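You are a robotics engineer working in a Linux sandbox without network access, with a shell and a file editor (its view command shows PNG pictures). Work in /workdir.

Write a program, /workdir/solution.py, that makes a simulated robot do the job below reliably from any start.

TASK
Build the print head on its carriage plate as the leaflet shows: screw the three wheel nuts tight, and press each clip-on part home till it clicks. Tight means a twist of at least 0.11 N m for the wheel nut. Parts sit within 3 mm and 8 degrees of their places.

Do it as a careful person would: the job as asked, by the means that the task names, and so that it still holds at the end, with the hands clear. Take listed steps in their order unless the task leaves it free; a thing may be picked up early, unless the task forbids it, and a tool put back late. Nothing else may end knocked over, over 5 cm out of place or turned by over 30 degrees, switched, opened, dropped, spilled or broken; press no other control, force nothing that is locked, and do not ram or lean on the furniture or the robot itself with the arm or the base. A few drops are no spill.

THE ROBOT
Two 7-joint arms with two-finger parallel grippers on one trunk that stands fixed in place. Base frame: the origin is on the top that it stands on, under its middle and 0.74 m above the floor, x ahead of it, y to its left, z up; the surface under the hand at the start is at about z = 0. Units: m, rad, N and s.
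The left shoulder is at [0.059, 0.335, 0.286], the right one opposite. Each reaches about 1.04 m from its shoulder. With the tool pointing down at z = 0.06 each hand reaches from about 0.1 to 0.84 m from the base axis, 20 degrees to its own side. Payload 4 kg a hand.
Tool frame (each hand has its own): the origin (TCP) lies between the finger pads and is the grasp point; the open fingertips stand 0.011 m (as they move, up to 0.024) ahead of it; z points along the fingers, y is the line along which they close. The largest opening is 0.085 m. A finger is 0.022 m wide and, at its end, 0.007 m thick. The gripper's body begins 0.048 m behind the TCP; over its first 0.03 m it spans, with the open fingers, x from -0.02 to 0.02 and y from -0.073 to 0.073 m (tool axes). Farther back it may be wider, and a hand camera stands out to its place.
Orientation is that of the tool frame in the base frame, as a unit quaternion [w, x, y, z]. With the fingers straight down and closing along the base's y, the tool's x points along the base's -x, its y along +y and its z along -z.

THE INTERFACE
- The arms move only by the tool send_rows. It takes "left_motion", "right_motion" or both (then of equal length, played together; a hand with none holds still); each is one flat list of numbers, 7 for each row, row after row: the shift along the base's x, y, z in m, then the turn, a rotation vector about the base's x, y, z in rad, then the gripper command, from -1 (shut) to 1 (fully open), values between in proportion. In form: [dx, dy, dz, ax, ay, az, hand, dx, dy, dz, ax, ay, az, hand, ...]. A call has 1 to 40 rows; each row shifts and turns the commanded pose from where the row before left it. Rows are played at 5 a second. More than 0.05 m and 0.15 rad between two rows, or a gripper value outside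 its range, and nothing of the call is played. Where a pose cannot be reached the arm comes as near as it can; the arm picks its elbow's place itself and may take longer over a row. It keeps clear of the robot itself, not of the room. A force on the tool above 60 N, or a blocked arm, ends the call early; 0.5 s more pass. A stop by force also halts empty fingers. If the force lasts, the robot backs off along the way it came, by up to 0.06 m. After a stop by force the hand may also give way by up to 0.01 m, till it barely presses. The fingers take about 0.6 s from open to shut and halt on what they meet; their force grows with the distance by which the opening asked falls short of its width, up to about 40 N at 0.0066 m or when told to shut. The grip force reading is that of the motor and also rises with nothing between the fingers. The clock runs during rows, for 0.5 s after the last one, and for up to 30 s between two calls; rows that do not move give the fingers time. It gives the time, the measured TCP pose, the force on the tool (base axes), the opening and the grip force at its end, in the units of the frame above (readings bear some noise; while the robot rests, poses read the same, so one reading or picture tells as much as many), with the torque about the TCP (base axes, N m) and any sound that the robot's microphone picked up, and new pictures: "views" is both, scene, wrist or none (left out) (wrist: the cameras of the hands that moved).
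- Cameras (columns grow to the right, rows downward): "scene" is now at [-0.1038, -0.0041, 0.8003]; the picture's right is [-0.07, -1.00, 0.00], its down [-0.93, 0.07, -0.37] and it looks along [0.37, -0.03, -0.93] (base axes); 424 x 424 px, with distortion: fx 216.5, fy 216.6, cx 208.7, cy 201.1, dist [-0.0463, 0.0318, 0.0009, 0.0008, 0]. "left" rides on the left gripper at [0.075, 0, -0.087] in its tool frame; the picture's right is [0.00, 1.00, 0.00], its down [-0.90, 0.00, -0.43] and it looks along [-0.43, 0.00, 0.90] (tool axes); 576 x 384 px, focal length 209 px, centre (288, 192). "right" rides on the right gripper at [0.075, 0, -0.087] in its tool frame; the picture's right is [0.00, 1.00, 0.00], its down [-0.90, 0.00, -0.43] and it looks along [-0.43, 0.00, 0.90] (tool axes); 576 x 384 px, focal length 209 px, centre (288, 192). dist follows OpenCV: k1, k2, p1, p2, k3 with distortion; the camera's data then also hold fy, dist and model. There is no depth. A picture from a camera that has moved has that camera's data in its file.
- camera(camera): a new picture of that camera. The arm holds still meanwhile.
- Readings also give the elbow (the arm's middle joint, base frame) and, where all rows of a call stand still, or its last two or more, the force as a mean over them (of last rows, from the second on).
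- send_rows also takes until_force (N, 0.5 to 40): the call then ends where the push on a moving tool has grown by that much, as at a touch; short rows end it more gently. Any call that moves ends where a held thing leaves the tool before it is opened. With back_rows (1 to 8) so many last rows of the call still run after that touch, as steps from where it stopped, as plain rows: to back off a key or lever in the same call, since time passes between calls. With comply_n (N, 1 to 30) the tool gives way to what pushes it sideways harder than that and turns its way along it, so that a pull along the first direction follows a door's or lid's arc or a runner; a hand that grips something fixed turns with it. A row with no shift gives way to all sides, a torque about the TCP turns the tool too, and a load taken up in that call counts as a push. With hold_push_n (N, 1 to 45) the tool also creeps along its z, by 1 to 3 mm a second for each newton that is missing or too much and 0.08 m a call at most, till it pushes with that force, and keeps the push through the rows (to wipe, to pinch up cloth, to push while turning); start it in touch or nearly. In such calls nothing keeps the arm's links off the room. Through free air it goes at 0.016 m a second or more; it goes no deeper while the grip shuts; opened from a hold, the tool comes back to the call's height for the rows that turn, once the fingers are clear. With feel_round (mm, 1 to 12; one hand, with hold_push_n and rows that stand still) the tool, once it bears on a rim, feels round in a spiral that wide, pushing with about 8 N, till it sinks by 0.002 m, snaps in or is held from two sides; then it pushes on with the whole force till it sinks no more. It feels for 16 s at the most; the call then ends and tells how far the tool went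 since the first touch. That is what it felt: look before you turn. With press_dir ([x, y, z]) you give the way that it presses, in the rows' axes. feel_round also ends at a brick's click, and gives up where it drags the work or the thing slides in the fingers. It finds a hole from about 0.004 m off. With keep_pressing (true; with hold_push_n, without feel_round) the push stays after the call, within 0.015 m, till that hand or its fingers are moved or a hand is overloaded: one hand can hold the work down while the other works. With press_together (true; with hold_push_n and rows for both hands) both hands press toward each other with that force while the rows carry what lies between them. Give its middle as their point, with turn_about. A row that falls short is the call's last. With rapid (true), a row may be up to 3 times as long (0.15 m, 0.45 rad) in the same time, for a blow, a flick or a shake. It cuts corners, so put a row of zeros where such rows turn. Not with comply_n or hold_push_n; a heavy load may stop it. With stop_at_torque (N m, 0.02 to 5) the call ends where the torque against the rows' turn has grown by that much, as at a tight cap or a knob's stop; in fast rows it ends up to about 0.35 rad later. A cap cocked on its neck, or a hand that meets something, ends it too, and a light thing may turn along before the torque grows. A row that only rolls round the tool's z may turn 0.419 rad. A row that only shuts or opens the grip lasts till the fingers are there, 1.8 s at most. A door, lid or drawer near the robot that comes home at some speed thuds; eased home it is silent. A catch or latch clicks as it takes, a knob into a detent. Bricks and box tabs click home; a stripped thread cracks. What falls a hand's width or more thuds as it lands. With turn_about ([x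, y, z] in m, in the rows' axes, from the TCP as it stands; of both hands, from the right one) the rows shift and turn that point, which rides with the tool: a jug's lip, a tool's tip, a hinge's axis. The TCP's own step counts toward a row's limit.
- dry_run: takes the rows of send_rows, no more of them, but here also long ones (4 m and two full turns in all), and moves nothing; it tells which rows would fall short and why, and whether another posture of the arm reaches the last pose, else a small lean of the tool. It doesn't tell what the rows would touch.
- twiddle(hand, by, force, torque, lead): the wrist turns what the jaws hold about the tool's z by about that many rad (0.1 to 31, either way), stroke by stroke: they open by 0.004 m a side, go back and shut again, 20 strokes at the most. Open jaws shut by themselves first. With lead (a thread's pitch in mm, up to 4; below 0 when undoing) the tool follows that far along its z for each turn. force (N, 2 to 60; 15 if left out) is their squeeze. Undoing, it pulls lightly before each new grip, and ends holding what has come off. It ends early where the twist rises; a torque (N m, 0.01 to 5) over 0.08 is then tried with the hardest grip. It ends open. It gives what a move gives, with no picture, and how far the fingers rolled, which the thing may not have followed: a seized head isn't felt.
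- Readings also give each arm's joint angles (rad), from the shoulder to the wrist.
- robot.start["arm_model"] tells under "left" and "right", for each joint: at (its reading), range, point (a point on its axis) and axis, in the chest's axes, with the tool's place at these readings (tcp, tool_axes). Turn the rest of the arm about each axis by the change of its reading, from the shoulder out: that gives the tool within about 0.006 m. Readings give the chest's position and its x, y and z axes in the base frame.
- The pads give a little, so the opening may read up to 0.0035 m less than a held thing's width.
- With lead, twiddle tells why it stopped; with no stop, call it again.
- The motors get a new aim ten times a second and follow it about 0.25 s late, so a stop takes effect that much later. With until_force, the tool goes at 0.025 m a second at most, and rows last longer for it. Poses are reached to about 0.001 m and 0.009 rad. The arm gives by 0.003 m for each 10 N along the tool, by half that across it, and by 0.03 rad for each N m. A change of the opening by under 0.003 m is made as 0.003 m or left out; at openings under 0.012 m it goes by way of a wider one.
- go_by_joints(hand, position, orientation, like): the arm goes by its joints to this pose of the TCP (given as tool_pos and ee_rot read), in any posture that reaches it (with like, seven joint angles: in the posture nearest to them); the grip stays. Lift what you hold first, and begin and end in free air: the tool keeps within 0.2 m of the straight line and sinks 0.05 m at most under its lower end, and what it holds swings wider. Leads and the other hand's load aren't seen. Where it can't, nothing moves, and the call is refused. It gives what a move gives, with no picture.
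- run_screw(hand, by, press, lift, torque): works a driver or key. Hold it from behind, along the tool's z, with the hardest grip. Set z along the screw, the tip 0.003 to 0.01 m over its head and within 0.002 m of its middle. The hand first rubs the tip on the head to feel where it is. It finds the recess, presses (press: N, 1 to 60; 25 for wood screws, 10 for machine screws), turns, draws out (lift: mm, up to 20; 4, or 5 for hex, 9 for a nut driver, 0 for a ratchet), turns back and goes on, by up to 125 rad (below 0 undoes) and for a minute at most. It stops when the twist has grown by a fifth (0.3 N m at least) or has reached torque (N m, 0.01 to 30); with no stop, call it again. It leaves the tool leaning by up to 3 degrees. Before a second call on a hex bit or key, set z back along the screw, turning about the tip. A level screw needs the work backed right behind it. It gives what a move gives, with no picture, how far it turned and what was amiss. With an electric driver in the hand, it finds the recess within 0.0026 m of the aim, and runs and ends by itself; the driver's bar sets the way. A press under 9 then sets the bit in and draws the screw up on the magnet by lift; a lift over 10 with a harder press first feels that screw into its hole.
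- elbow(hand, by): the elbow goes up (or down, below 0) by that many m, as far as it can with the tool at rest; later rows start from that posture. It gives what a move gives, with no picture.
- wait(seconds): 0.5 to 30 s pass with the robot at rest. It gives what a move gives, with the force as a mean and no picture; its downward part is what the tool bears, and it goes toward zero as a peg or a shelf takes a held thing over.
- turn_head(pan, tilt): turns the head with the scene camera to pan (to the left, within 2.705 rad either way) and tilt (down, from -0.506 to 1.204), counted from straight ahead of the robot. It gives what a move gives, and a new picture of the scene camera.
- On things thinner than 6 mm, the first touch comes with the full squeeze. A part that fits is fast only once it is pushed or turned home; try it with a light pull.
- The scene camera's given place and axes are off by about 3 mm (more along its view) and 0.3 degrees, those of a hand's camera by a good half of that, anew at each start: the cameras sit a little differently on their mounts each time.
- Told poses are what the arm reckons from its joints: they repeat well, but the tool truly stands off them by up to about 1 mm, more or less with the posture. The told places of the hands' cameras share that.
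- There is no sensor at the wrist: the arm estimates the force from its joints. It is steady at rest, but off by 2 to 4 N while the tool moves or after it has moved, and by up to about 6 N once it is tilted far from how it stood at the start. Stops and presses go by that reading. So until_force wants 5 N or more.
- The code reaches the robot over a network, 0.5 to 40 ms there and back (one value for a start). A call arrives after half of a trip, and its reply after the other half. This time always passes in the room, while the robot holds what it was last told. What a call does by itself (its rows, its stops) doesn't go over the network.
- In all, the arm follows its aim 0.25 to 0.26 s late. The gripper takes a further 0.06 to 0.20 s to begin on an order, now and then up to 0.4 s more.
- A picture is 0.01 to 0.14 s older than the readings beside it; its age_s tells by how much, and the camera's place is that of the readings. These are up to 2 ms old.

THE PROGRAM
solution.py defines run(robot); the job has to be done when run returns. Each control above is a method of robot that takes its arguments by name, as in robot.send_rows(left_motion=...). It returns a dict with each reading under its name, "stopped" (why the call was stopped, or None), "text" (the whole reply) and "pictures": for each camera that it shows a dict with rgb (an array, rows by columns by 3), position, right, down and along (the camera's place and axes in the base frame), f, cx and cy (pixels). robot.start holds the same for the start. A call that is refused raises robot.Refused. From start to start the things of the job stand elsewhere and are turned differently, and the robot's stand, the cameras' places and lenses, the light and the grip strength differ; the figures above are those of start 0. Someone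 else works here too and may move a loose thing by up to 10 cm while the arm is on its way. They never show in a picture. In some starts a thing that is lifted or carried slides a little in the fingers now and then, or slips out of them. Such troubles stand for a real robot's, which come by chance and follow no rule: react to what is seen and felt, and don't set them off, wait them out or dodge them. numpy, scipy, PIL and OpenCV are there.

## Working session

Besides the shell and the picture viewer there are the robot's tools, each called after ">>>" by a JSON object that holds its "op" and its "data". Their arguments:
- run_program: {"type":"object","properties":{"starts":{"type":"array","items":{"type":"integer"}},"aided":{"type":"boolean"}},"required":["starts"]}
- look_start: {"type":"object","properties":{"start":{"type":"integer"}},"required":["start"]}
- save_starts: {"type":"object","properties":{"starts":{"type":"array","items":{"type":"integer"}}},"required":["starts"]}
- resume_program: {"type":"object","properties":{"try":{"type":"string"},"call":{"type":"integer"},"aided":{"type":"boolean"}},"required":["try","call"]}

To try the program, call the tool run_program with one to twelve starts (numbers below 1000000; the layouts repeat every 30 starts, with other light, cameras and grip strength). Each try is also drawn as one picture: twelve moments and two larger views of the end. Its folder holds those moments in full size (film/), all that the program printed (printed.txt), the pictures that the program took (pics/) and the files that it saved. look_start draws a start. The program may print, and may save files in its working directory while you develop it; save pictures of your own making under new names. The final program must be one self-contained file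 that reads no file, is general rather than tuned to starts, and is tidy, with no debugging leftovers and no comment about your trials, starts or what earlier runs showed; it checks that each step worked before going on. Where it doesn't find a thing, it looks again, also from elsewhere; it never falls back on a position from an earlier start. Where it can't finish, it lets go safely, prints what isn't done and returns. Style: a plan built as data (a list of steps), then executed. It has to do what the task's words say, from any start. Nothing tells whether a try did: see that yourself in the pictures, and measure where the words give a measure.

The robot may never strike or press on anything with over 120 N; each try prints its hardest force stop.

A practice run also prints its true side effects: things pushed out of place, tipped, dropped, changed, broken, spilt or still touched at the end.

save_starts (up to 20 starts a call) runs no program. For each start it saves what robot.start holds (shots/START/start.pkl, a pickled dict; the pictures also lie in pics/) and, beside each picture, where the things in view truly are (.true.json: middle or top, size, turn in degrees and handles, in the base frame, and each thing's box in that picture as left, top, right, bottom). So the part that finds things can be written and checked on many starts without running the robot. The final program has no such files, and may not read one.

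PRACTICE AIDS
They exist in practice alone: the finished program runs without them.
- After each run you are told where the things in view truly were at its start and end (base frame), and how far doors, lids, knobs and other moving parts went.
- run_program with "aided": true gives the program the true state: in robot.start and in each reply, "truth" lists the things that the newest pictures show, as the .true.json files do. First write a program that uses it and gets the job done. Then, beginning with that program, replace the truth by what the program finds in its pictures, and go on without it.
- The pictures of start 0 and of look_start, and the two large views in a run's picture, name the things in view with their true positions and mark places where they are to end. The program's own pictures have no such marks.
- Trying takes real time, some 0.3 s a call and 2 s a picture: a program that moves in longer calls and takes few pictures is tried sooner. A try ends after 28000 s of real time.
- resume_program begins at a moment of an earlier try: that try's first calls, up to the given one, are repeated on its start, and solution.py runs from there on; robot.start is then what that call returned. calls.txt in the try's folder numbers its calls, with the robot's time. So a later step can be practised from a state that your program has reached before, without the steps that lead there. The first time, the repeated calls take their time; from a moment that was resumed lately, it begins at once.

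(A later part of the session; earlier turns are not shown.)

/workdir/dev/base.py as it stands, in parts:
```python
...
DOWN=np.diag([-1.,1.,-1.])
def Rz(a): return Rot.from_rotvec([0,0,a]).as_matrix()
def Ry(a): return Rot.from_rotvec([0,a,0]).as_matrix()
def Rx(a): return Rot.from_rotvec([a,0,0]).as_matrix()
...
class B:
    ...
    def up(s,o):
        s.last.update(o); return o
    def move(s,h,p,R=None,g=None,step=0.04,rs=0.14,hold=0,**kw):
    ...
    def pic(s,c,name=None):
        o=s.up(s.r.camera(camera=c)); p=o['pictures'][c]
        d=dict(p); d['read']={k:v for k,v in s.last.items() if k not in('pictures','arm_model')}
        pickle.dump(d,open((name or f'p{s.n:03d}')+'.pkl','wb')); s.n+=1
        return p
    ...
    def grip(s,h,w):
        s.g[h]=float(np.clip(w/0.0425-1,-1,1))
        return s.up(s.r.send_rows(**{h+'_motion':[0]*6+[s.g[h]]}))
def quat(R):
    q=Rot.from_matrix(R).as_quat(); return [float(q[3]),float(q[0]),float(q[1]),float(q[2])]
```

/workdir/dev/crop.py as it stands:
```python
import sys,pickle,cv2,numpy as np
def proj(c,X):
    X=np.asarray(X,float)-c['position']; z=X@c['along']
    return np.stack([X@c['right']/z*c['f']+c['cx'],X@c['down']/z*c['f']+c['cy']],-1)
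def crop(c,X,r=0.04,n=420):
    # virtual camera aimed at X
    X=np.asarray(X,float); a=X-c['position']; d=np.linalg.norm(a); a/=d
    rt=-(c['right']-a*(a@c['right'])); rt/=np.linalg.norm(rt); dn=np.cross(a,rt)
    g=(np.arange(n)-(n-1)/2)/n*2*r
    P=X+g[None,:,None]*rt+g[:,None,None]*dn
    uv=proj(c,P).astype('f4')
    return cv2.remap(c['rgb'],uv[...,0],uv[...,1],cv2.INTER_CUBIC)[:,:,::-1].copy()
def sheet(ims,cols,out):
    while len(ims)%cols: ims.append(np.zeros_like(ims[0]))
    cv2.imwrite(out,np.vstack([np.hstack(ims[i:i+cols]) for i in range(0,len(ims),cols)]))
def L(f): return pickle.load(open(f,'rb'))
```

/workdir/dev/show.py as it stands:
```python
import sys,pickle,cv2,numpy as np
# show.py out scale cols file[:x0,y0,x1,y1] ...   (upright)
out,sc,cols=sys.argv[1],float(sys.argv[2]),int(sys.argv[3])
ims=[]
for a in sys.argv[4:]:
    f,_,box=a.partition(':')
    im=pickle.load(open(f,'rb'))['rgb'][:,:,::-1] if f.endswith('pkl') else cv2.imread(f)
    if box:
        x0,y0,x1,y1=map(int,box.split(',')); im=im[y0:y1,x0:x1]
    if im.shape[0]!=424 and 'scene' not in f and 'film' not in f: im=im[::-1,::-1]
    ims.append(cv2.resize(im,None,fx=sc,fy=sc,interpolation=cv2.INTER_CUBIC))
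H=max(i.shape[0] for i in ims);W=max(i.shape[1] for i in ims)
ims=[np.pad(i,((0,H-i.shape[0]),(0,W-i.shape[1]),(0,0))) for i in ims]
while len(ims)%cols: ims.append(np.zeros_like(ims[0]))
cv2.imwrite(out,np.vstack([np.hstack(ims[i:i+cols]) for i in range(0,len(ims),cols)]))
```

View /workdir/v.png

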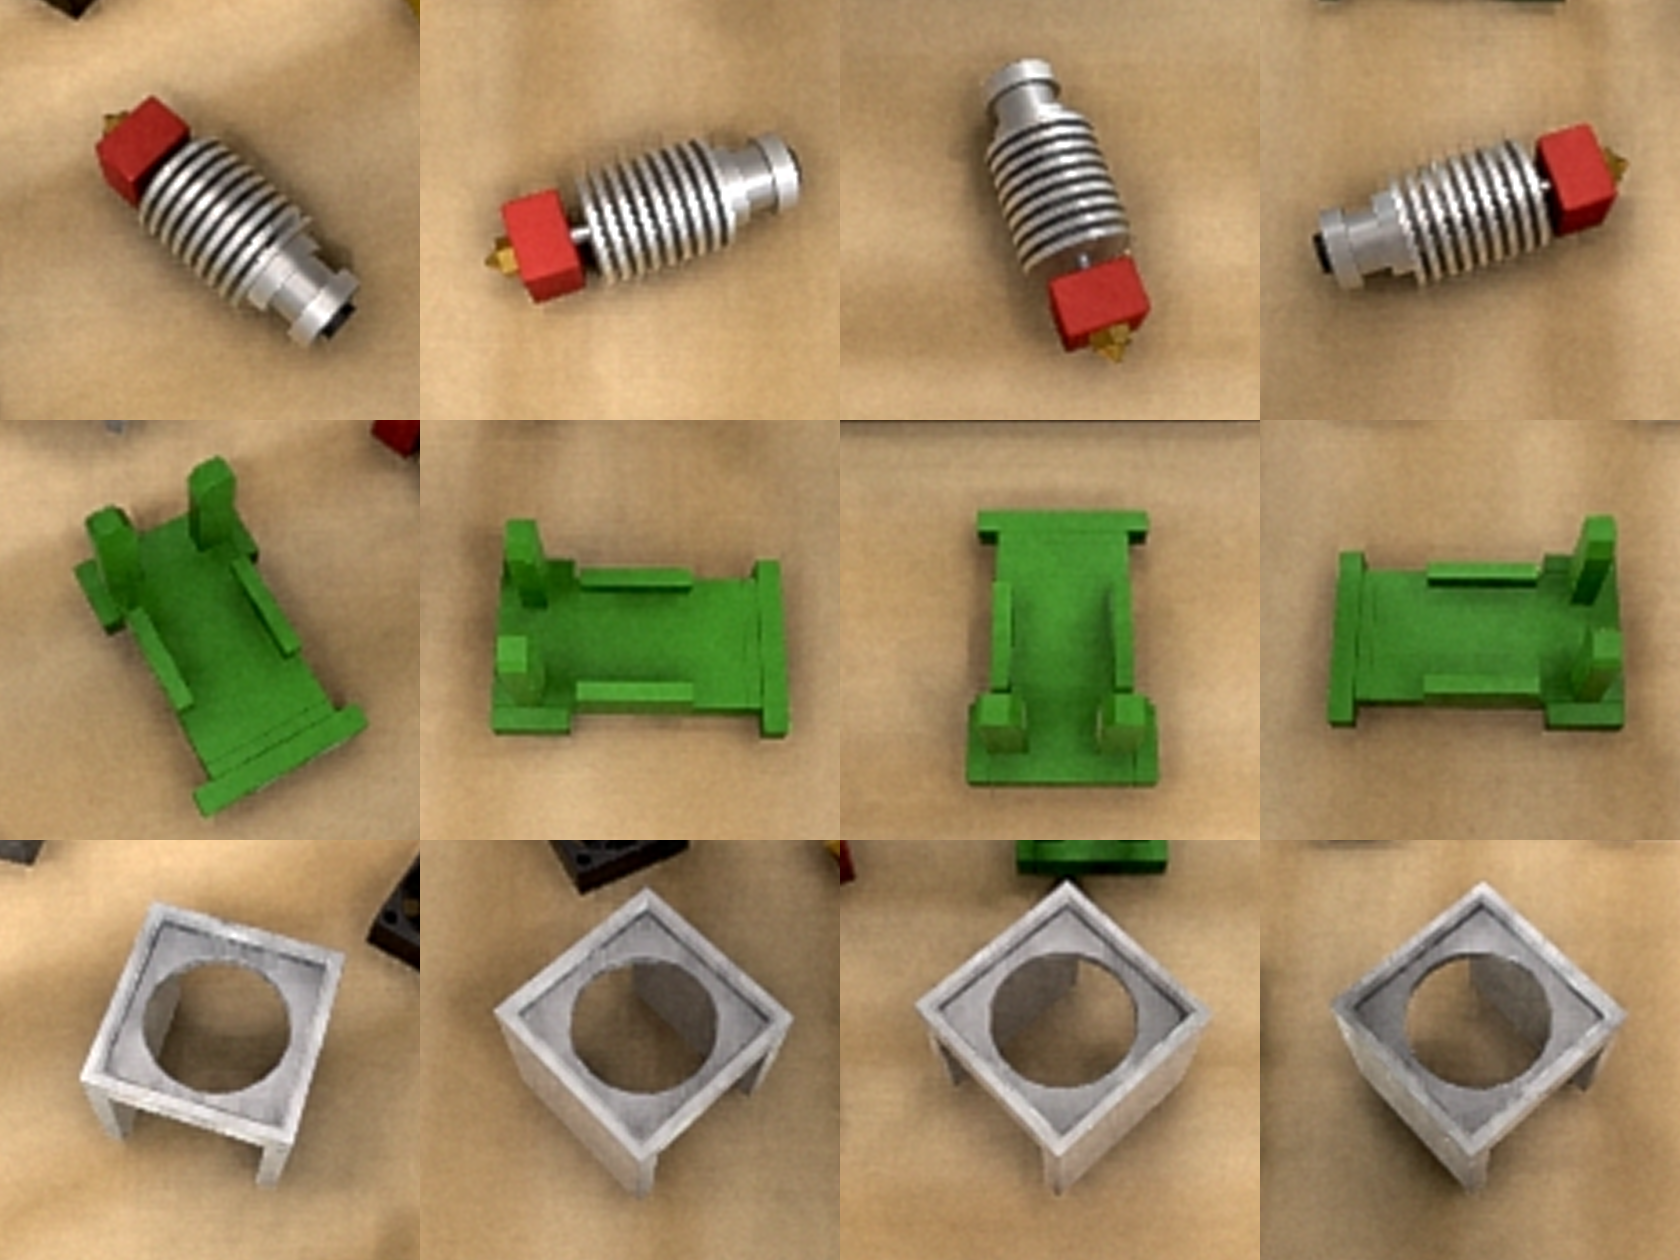

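```bash
cd /workdir; cat >> dev/base.py <<'E'
def rv(v): return Rot.from_rotvec(v).as_matrix()
def lg(R): return Rot.from_matrix(R).as_rotvec()
class Kin:
    def __init__(s,start,h):
        m=start['arm_model'][h]; s.h=h; o=np.array(start['chest position'])
        s.at=np.array(m['at']); s.pt=np.array(m['point'])+o; s.ax=np.array(m['axis']); s.ax/=np.linalg.norm(s.ax,axis=1)[:,None]
        s.lo,s.hi=np.array(m['range']).T; s.p=np.array(m['tcp'])+o; s.R=Rot.from_matrix(np.array(m['tool_axes']).T).as_matrix()
    def fk(s,q):
        R=np.eye(3);t=np.zeros(3);P=[];A=[]
        for i,E in enumerate(rv(s.ax*(q-s.at)[:,None])):
            P.append(R@s.pt[i]+t);A.append(R@s.ax[i]); t=t+R@(s.pt[i]-E@s.pt[i]); R=R@E
        return R@s.p+t,R@s.R,np.array(P),np.array(A)
    def ik(s,p,R):
        sg=1 if s.h=='right' else -1
        w=p-0.31*R[:,2]-s.pt[1]; az=np.arctan2(w[1],w[0]); best=None
        for j5,j6 in((0,0.8),(1.5,1.2),(-1.5,1.2)):
          for j7 in(-2,0,2):
            q=np.array([sg*az,0.6,0,1.8,j5,j6,j7])
            for it in range(40):
                p1,R1,P,A=s.fk(q); e=np.r_[p-p1,0.3*lg(R@R1.T),-0.3*q[2]]
                if np.abs(e).max()<1e-4: break
                J=np.vstack([np.cross(A,p1-P).T,0.3*A.T,0.3*np.eye(7)[2]])
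                d=np.linalg.solve(J.T@J+1e-4*np.eye(7),J.T@e); q=q+d/max(1,np.abs(d).max()/0.5)
            else: continue
            q=(q+np.pi)%(2*np.pi)-np.pi
            if (q>s.lo).all() and (q<s.hi).all() and (best is None or abs(q[4])<abs(best[4])-0.01): best=q
          if best is not None and j5==0: break
        return best
def jgo(b,h,p,R):
    if not hasattr(b,'kin'): b.kin={a:Kin(b.r.start,a) for a in('left','right')}
    q=b.kin[h].ik(np.array(p),R)
    if q is None: print('no ik',h,p); return None
    try: o=b.up(b.r.go_by_joints(hand=h,position=[float(x) for x in p],orientation=quat(R),like=[float(x) for x in q]))
    except b.r.Refused as e: print('refused',h,np.round(p,3),str(e)[:200]); return None
    if o['stopped']: print('stop',o['stopped'])
    return o
def tip(w): return 0.011+np.sqrt(0.05715**2-(w/2-0.0049)**2)-0.043
E
cat > dev/e3.py <<'E'
def run(robot):
    b=B(robot)
    side={'left':1,'right':-1}; other={'left':'right','right':'left'}
    park=lambda h: jgo(b,h,[0.36,0.42*side[h],0.25],Rz(np.pi)@DOWN)
    t=b.last['time_s']; o=park('left'); print(o['text']); park('right')
    # fine positioning
    o=jgo(b,'right',[0.33,0,0.12],DOWN); print(o['time_s'],o['right_tool_pos'],o['right_ee_rot'],o['right_joint angles'])
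    for d in [(0,0,0),(0,0,-0.02),(0,0,0),(0.0003,0,0),(0.0003,0,0),(0.0003,0,0),(-0.0003,0,0),(-0.0003,0,0),(-0.001,0,0),(0,0.0005,0),(0,0.0005,0),(0,-0.001,0),(0,0,-0.001),(0,0,-0.01),(0,0,0.031)]:
        o=b.up(robot.send_rows(right_motion=list(d)+[0,0,0,1])); print(d,o['time_s'],o['right_tool_pos'],o['right_ee_rot'],o['right_ft_force'])
    for w in (0.06,0.036,0.022,0.012,0.0,0.085):
        o=b.grip('right',w); print(w,o['right_grip_width'],o['right_grip_force'],o['time_s']); b.pic('right',f'fing{int(w*1000)}')
    park('right')
    jobs=[('hot end','right',0.022,90,0.007,0),('hot end saddle','right',0.03,90,0.003,0),('fan shroud','right',0.036,90,0.02,0),('hot end fan','right',0.03,90,0.003,0),('fan guard','right',0.036,90,0.003,0),
          ('part blower','right',0.03,90,0.004,0),('belt grip','right',0.018,90,0.005,0),('hot end clamp','left',0.011,0,0.004,0),('bed probe','left',0.014,90,0.005,0),('wheel spacer','right',0.012,90,0.003,0),('carriage wheel','left',0.024,90,0.002,0),('wheel nut','left',0.021,90,0.005,0)]
    T={}
    for t in robot.start['truth']: T.setdefault(t['name'],t)
    for name,h,w,dy,zt,_ in jobs:
        v=other[h]; t=T[name]; c=np.array(t['centre']); yaw=np.radians(t['yaw']+dy); key=name.split()[-1]
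        az=b.az(h,c)
        if np.cos(yaw-az)>0: yaw+=np.pi
        R=Rz(yaw)@DOWN
        if name=='part blower': c=c+Rz(np.radians(t['yaw']))@[0.0045,0.0085,0]
        b.grip(h,w+0.016)
        if not jgo(b,h,[c[0],c[1],0.13],R): continue
        b.pic(h,key+'_pre')
        tt=[x for x in b.last['truth'] if x['name']==name]
        t2=min(tt,key=lambda x:np.linalg.norm(np.array(x['centre'])-t['centre'])) if tt else t
        if np.linalg.norm(np.array(t2['centre'])-t['centre'])>0.002: print('moved',name,t2); park(h); continue
        g=np.array([c[0],c[1],t['foot_top_z'][0]+zt+tip(w)])
        b.move(h,g,R,step=0.02,hold=1); o=b.grip(h,0); print(name,np.round(g,4),o[h+'_tool_pos'],o[h+'_grip_width'],o[h+'_grip_force'],o[h+'_ft_force'])
        b.pic(h,key+'_own0')
        b.move(h,g+[0,0,0.12],R,step=0.02)
        s=side[h]; P=np.array([0.38,0,0.27])
        jgo(b,h,P+[0,0,0.02],Rz(np.pi)@DOWN); b.pic(h,key+'_own1')
        # viewer: z toward the holder's side, camera on top
        Rv=np.array([[0,0,1.],np.cross([0,s,0],[0,0,1.]),[0,s,0]]).T
        Pv=P-Rv@[0.062,0,-0.012]
        jgo(b,v,Pv-Rv[:,2]*0.08,Rv); b.move(v,Pv,Rv,hold=1); b.pic(v,key+'_v0')
        for k,(yw,tl) in enumerate([(np.pi+s*0.8,0),(np.pi+s*1.57,0),(np.pi,0.8),(np.pi,1.57),(np.pi+s*1.57,1.2)]):
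            Rh=Rx(-s*tl)@Rz(yw)@DOWN
            b.move(v,Pv-Rv[:,2]*0.06,Rv)
            if not jgo(b,h,P-Rh[:,2]*0.02,Rh): continue
            b.move(v,Pv,Rv,hold=1); b.pic(v,key+f'_v{k+1}')
        b.move(v,Pv-Rv[:,2]*0.1,Rv); park(v)
        jgo(b,h,g+[0,0,0.12],R); b.move(h,g+[0,0,0.001],R,step=0.02,hold=1); b.grip(h,w+0.016); b.move(h,g+[0,0,0.12],R); park(h)
E
cat dev/base.py dev/e3.py > solution.py; python3 -c "
exec(open('dev/base.py').read())
st=pickle.load(open('shots/22/start.pkl','rb'))
for h,s in(('left',1),('right',-1)):
    k=Kin(st,h); t=time.time(); print(k.ik(np.array([0.36,0.42*s,0.25]),Rz(np.pi)@DOWN),time.time()-t)
    P=np.array([0.38,0,0.27])
    Rv=np.array([[0,0,1.],np.cross([0,-s,0],[0,0,1.]),[0,-s,0]]).T
    print(k.ik(P-Rv@[0.062,0,-0.012],Rv),k.ik(P-Rv@[0.062,0,0.088],Rv))
    for yw,tl in [(np.pi+s*0.8,0),(np.pi+s*1.57,0),(np.pi,0.8),(np.pi,1.57),(np.pi+s*1.57,1.2)]:
        Rh=Rx(-s*tl)@Rz(yw)@DOWN; print(Rh[:,2].round(2),Rh[:,0].round(2),k.ik(P-Rh[:,2]*0.02,Rh))
"
```

```text
[-2.95472829e-01  8.23170924e-02  1.60064323e-06  1.97050680e+00
  5.51613963e-05  1.08862645e+00  2.95380610e-01] 0.0028371810913085938
[ 9.80297420e-02  9.77794293e-01 -7.16784459e-07  2.25189791e+00
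 -1.66838678e+00  1.57934969e+00 -3.05390809e+00] None
[ 0.  0. -1.] [0.7  0.72 0.  ] [ 7.98077532e-01  3.77501617e-01  1.02332448e-07  1.44246488e+00
  2.55648216e-05  1.32146606e+00 -1.59812284e+00]
[ 0.  0. -1.] [0. 1. 0.] [ 7.97903524e-01  3.77555636e-01  6.17916550e-07  1.44238326e+00
  2.83160137e-05  1.32149364e+00 -2.36795183e+00]
[ 0.   -0.72 -0.7 ] [ 1. -0.  0.] [ 2.81264101e-01  2.12771010e-01 -1.63044310e-06  2.03832588e+00
 -1.02732865e+00  9.35854429e-01  3.82976390e-01]
[ 0. -1. -0.] [ 1. -0.  0.] [-1.75808884e-03  7.84031959e-01 -5.59291076e-08  2.28585347e+00
 -1.56892770e+00  1.57006239e+00  1.49909614e+00]
[ 0.   -0.93 -0.36] [ 0.    0.36 -0.93] [ 6.81894730e-02  4.30721946e-01 -1.09379498e-05  2.23169387e+00
 -1.45218766e+00  1.21210223e+00 -5.12778633e-01]
[-2.95640512e-01  8.23306817e-02  1.59323807e-06  1.97055267e+00
 -9.30755545e-05  1.08859568e+00  2.95804369e-01] 0.0024030208587646484
[ 9.82527466e-02  9.77328552e-01 -7.20321323e-07  2.25222049e+00
 -1.66868080e+00  1.57945724e+00 -3.05401329e+00] None
[ 0.  0. -1.] [ 0.7  -0.72  0.  ] [ 7.97949517e-01  3.77221055e-01  1.11513189e-07  1.44298709e+00
 -1.02120168e-04  1.32125372e+00 -1.59780165e+00]
[ 0.  0. -1.] [ 0. -1.  0.] [ 7.97918352e-01  3.77231122e-01  6.24160518e-07  1.44297181e+00
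 -9.96133471e-05  1.32125902e+00 -2.36777342e+00]
[ 0.    0.72 -0.7 ] [ 1. -0. -0.] [ 2.81259609e-01  2.12785379e-01 -1.67645387e-06  2.03879225e+00
 -1.02773786e+00  9.35742661e-01  3.83688589e-01]
[ 0.  1. -0.] [ 1. -0. -0.] [-1.53936875e-03  7.83985884e-01 -6.23872811e-08  2.28613584e+00
 -1.56921489e+00  1.57016150e+00  1.49938082e+00]
[ 0.    0.93 -0.36] [ 0.   -0.36 -0.93] [ 6.84074230e-02  4.30529580e-01 -1.09882828e-05  2.23245426e+00
 -1.45264226e+00  1.21207204e+00 -5.12087476e-01]
```

```bash
cd /workdir; python3 - <<'E'
s=open('dev/e3.py').read()
s=s.replace("Rv=np.array([[0,0,1.],np.cross([0,s,0],[0,0,1.]),[0,s,0]]).T","Rv=Ry(-0.5)@np.array([[0,0,1.],np.cross([0,s,0],[0,0,1.]),[0,s,0]]).T").replace("P=np.array([0.38,0,0.27])","P=np.array([0.42,0,0.27])")
open('dev/e3.py','w').write(s)
exec(open('dev/base.py').read())
st=pickle.load(open('shots/22/start.pkl','rb'))
for h,s in(('left',1),('right',-1)):
    k=Kin(st,h);P=np.array([0.42,0,0.27])
    Rv=Ry(-0.5)@np.array([[0,0,1.],np.cross([0,-s,0],[0,0,1.]),[0,-s,0]]).T
    print(k.ik(P-Rv@[0.062,0,-0.012],Rv).round(2),k.ik(P-Rv@[0.062,0,0.088],Rv).round(2))
E
cat dev/base.py dev/e3.py > solution.py
```

```text
[ 0.08  0.96 -0.    2.03 -1.65  1.56 -2.79] [-0.17  0.96 -0.    2.02 -1.4   1.6  -2.8 ]
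[ 0.08  0.96 -0.    2.03 -1.65  1.56 -2.79] [-0.17  0.96 -0.    2.02 -1.4   1.6  -2.8 ]
```

>>> {"op": "run_program", "data": {"starts": [22], "aided": true}}

```text
start 22: the program ran to its end; ended at 1063 s after 499 calls; force stops 0; side effects: none; picture: runs/007_start22/film.png
truly, at the start (base frame, m): carriage wheel middle [0.318, 0.135, 0.014], turned -90.0 degrees; wheel spacer middle [0.243, 0.21, 0.014], turned 149.0 degrees; carriage wheel middle [0.318, 0.19, 0.014], turned -90.0 degrees; carriage wheel middle [0.355, 0.24, 0.014], turned -92.0 degrees; hot end middle [0.278, -0.202, 0.02], turned 108.0 degrees; wheel nut middle [0.424, 0.327, 0.016], turned 114.0 degrees; wheel nut middle [0.292, 0.274, 0.016], turned 35.0 degrees; wheel nut middle [0.435, 0.255, 0.016], turned -153.0 degrees; hot end saddle middle [0.269, -0.13, 0.025], turned -90.0 degrees; hot end clamp middle [0.233, -0.321, 0.015], turned -112.0 degrees; fan shroud middle [0.35, -0.137, 0.028], turned 43.0 degrees; hot end fan middle [0.358, -0.205, 0.014], turned 117.0 degrees; fan guard middle [0.31, -0.286, 0.014], turned 176.0 degrees; bed probe middle [0.374, 0.296, 0.017], turned -54.0 degrees; part blower middle [0.376, -0.272, 0.016], turned -164.0 degrees; belt grip middle [0.421, 0.025, 0.017], turned 13.0 degrees
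truly, at the end (base frame, m): wheel spacer middle [0.176, -0.058, 0.005], turned -167.0 degrees; carriage wheel middle [0.318, 0.135, 0.014], turned -90.0 degrees; wheel spacer middle [0.243, 0.21, 0.014], turned 149.0 degrees; carriage wheel middle [0.318, 0.19, 0.014], turned -90.0 degrees; wheel spacer middle [0.26, 0.318, 0.014], turned -24.0 degrees; carriage wheel middle [0.355, 0.24, 0.014], turned -92.0 degrees; hot end middle [0.238, -0.225, 0.021], turned 94.0 degrees; wheel nut middle [0.424, 0.327, 0.016], turned 114.0 degrees; wheel nut middle [0.292, 0.274, 0.016], turned 35.0 degrees; wheel nut middle [0.435, 0.255, 0.016], turned -153.0 degrees; hot end saddle middle [0.269, -0.13, 0.025], turned -90.0 degrees; hot end clamp middle [0.232, -0.32, 0.015], turned -112.0 degrees; fan shroud middle [0.35, -0.138, 0.028], turned 43.0 degrees; hot end fan middle [0.357, -0.206, 0.014], turned 117.0 degrees; fan guard middle [0.31, -0.287, 0.014], turned 176.0 degrees; bed probe middle [0.374, 0.296, 0.017], turned -54.0 degrees
.1 [0.33, -0.0003, 0.1001] [0.001, 0.0, 1.0, -0.002] [0.4, 0.5, -0.5]
(0.0003, 0, 0) 23.8 [0.33, -0.0003, 0.1001] [0.001, 0.0, 1.0, -0.002] [0.4, 0.4, -0.4]
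(0.0003, 0, 0) 24.6 [0.33, -0.0003, 0.1] [0.0, 0.0, 1.0, -0.002] [0.5, 0.5, -0.5]
(0.0003, 0, 0) 25.3 [0.331, -0.0, 0.1003] [0.0, 0.0, 1.0, -0.002] [0.0, 0.4, -1.0]
(-0.0003, 0, 0) 26.0 [0.3309, -0.0001, 0.1002] [0.0, 0.0, 1.0, -0.002] [0.2, 0.5, -0.9]
(-0.0003, 0, 0) 26.7 [0.3299, -0.0002, 0.0999] [0.001, 0.0, 1.0, -0.002] [0.2, 0.6, -0.3]
(-0.001, 0, 0) 27.4 [0.3288, -0.0001, 0.1] [0.001, 0.0, 1.0, -0.002] [0.3, 0.4, -0.5]
(0, 0.0005, 0) 28.2 [0.3289, 0.001, 0.1004] [0.0, 0.0, 1.0, -0.002] [0.5, 0.3, -0.4]
(0, 0.0005, 0) 28.9 [0.3289, 0.0009, 0.1002] [0.0, 0.0, 1.0, -0.002] [0.6, 0.4, -0.4]
(0, -0.001, 0) 29.6 [0.329, -0.0001, 0.1] [0.001, 0.0, 1.0, -0.002] [0.7, 0.5, -0.2]
(0, 0, -0.001) 30.3 [0.3291, 0.0003, 0.0989] [0.001, 0.0, 1.0, -0.002] [0.4, 0.6, -0.2]
(0, 0, -0.01) 31.1 [0.3291, -0.0001, 0.0888] [0.0, 0.0, 1.0, -0.003] [0.2, 1.3, -0.4]
(0, 0, 0.031) 31.8 [0.3296, 0.0002, 0.1209] [0.001, 0.0, 1.0, -0.001] [-0.4, 1.4, -0.7]
0.06 0.0604 0.0 32.7
0.036 0.0359 0.1 33.9
0.022 0.022 0.0 34.8
0.012 0.012 0.0 35.8
0.0 0.0 37.3 36.9
0.085 0.0847 0.0 38.5
hot end [ 0.278  -0.202   0.0408] [0.2794, -0.1994, 0.0505] 0.0 39.8 [-2.3, 5.5, 31.0]
stopped stopped in row 3 (right hand): the held thing left the tool; the commanded pose is now the measured one
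hot end saddle [ 0.269  -0.13    0.0363] [0.2694, -0.1304, 0.0369] 0.0268 49.5 [-0.4, 1.7, -0.8]
fan shroud [ 0.35   -0.137   0.0526] [0.3498, -0.137, 0.0522] 0.0359 49.9 [1.6, -0.2, 1.4]
hot end fan [ 0.358  -0.205   0.0363] [0.3589, -0.2051, 0.0365] 0.03 49.2 [-0.1, 0.2, -0.3]
fan guard [ 0.31   -0.286   0.0356] [0.3097, -0.286, 0.0349] 0.0355 50.1 [0.0, 0.2, -0.1]
refused right [ 0.31  -0.286  0.156] it found no way there; nothing moved
part blower [ 0.374  -0.2814  0.0373] [0.3739, -0.2818, 0.0375] 0.03 49.6 [-0.6, -1.5, 0.3]
belt grip [0.421 0.025 0.039] [0.4216, 0.0247, 0.039] 0.0181 49.2 [0.3, 1.2, -0.4]
hot end clamp [ 0.233  -0.321   0.0381] [0.2332, -0.3207, 0.0389] 0.0112 49.5 [-0.9, 0.8, -0.9]
bed probe [0.374  0.296  0.0391] [0.3733, 0.2965, 0.039] 0.0141 50.2 [-1.3, 0.6, 0.4]
wheel spacer [0.243  0.21   0.0371] [0.2426, 0.2099, 0.0377] 0.0123 49.6 [-0.2, -0.6, -0.7]
carriage wheel [0.318  0.135  0.0357] [0.3178, 0.1348, 0.036] 0.0243 49.2 [-1.0, 1.2, 1.0]
wheel nut [0.424  0.327  0.0389] [0.4238, 0.3269, 0.0398] 0.0207 49.7 [-0.1, 1.0, -0.5]
```

```bash
cd /workdir; cut -c1-200 runs/007_start22/printed.txt | head -50
```

```text
time_s: 7.5
left_tool_pos: [0.3595, 0.4201, 0.2497]
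left_ee_rot: [-0.001, 1.0, -0.002, -0.001]
left_ft_force: [0.3, 0.8, 0.8]
left_moment: [-0.07, 0.1, 0.02]
left_grip_width: 0.0851
left_grip_force: 0.1
left_joint angles: [-0.375, 0.086, -0.087, 1.969, 0.01, 1.089, 0.286]
left_elbow: [0.091, 0.3478, 0.7049]
right_tool_pos: [0.4309, -0.1607, 0.3477]
right_ee_rot: [0.001, 0.0, 1.0, 0.001]
right_ft_force: [-0.2, 0.0, -0.1]
right_moment: [0.0, -0.02, 0.02]
right_grip_width: 0.0851
right_grip_force: 0.1
right_joint angles: [-0.134, 0.314, -0.78, 1.447, 0.22, 1.468, 2.499]
right_elbow: [0.184, -0.3539, 0.6872]
chest position: [-0.0, -0.0, 0.2859]
chest axes: [[1.0, 0.0, 0.0], [0.0, 1.0, 0.0], [0.0, 0.0, 1.0]]
head pan, tilt: [0.01, 1.068]
20.9 [0.3297, 0.0002, 0.1198] [0.0, -0.001, 1.0, -0.003] [0.89, 0.511, 0.007, 1.848, 0.0, 0.784, 2.258]
(0, 0, 0) 21.7 [0.3299, 0.0002, 0.1202] [0.001, 0.0, 1.0, -0.002] [-0.5, -0.4, -0.4]
(0, 0, -0.02) 22.4 [0.3301, -0.0004, 0.0997] [0.0, 0.0, 1.0, -0.003] [0.4, 0.6, -0.3]
(0, 0, 0) 23.1 [0.33, -0.0003, 0.1001] [0.001, 0.0, 1.0, -0.002] [0.4, 0.5, -0.5]
(0.0003, 0, 0) 23.8 [0.33, -0.0003, 0.1001] [0.001, 0.0, 1.0, -0.002] [0.4, 0.4, -0.4]
(0.0003, 0, 0) 24.6 [0.33, -0.0003, 0.1] [0.0, 0.0, 1.0, -0.002] [0.5, 0.5, -0.5]
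(0.0003, 0, 0) 25.3 [0.331, -0.0, 0.1003] [0.0, 0.0, 1.0, -0.002] [0.0, 0.4, -1.0]
(-0.0003, 0, 0) 26.0 [0.3309, -0.0001, 0.1002] [0.0, 0.0, 1.0, -0.002] [0.2, 0.5, -0.9]
(-0.0003, 0, 0) 26.7 [0.3299, -0.0002, 0.0999] [0.001, 0.0, 1.0, -0.002] [0.2, 0.6, -0.3]
(-0.001, 0, 0) 27.4 [0.3288, -0.0001, 0.1] [0.001, 0.0, 1.0, -0.002] [0.3, 0.4, -0.5]
(0, 0.0005, 0) 28.2 [0.3289, 0.001, 0.1004] [0.0, 0.0, 1.0, -0.002] [0.5, 0.3, -0.4]
(0, 0.0005, 0) 28.9 [0.3289, 0.0009, 0.1002] [0.0, 0.0, 1.0, -0.002] [0.6, 0.4, -0.4]
(0, -0.001, 0) 29.6 [0.329, -0.0001, 0.1] [0.001, 0.0, 1.0, -0.002] [0.7, 0.5, -0.2]
(0, 0, -0.001) 30.3 [0.3291, 0.0003, 0.0989] [0.001, 0.0, 1.0, -0.002] [0.4, 0.6, -0.2]
(0, 0, -0.01) 31.1 [0.3291, -0.0001, 0.0888] [0.0, 0.0, 1.0, -0.003] [0.2, 1.3, -0.4]
(0, 0, 0.031) 31.8 [0.3296, 0.0002, 0.1209] [0.001, 0.0, 1.0, -0.001] [-0.4, 1.4, -0.7]
0.06 0.0604 0.0 32.7
0.036 0.0359 0.1 33.9
0.022 0.022 0.0 34.8
0.012 0.012 0.0 35.8
0.0 0.0 37.3 36.9
0.085 0.0847 0.0 38.5
hot end [ 0.278  -0.202   0.0408] [0.2794, -0.1994, 0.0505] 0.0 39.8 [-2.3, 5.5, 31.0]
stopped stopped in row 3 (right hand): the held thing left the tool; the commanded pose is now the measured one
hot end saddle [ 0.269  -0.13    0.0363] [0.2694, -0.1304, 0.0369] 0.0268 49.5 [-0.4, 1.7, -0.8]
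fan shroud [ 0.35   -0.137   0.0526] [0.3498, -0.137, 0.0522] 0.0359 49.9 [1.6, -0.2, 1.4]
hot end fan [ 0.358  -0.205   0.0363] [0.3589, -0.2051, 0.0365] 0.03 49.2 [-0.1, 0.2, -0.3]
fan guard [ 0.31   -0.286   0.0356] [0.3097, -0.286, 0.0349] 0.0355 50.1 [0.0, 0.2, -0.1]
refused right [ 0.31  -0.286  0.156] it found no way there; nothing moved
part blower [ 0.374  -0.2814  0.0373] [0.3739, -0.2818, 0.0375] 0.03 49.6 [-0.6, -1.5, 0.3]
```

```bash
cd /workdir; ls runs/007_start22/*.pkl | wc -l; python3 -c "
import sys;sys.path.insert(0,'dev')
from crop import *
import os
R='runs/007_start22/'
P=(0.42,0,0.27)
def row(n,r):
    o=[]
    for k in range(6):
        f=R+f'{n}_v{k}.pkl'
        o.append(crop(L(f),P,r,300) if os.path.exists(f) else np.zeros((300,300,3),'u1'))
    return o
sheet(row('saddle',0.04)+row('shroud',0.04)+row('fan',0.03)+row('guard',0.03),6,'v.png')
sheet(row('blower',0.035)+row('grip',0.02)+row('clamp',0.025)+row('probe',0.035),6,'v2.png')
sheet(row('spacer',0.016)+row('wheel',0.02)+row('nut',0.02),6,'v3.png')
"; python3 dev/show.py v4.png 1 2 runs/007_start22/end_pre.pkl runs/007_start22/end_own0.pkl
```

```text
114
```

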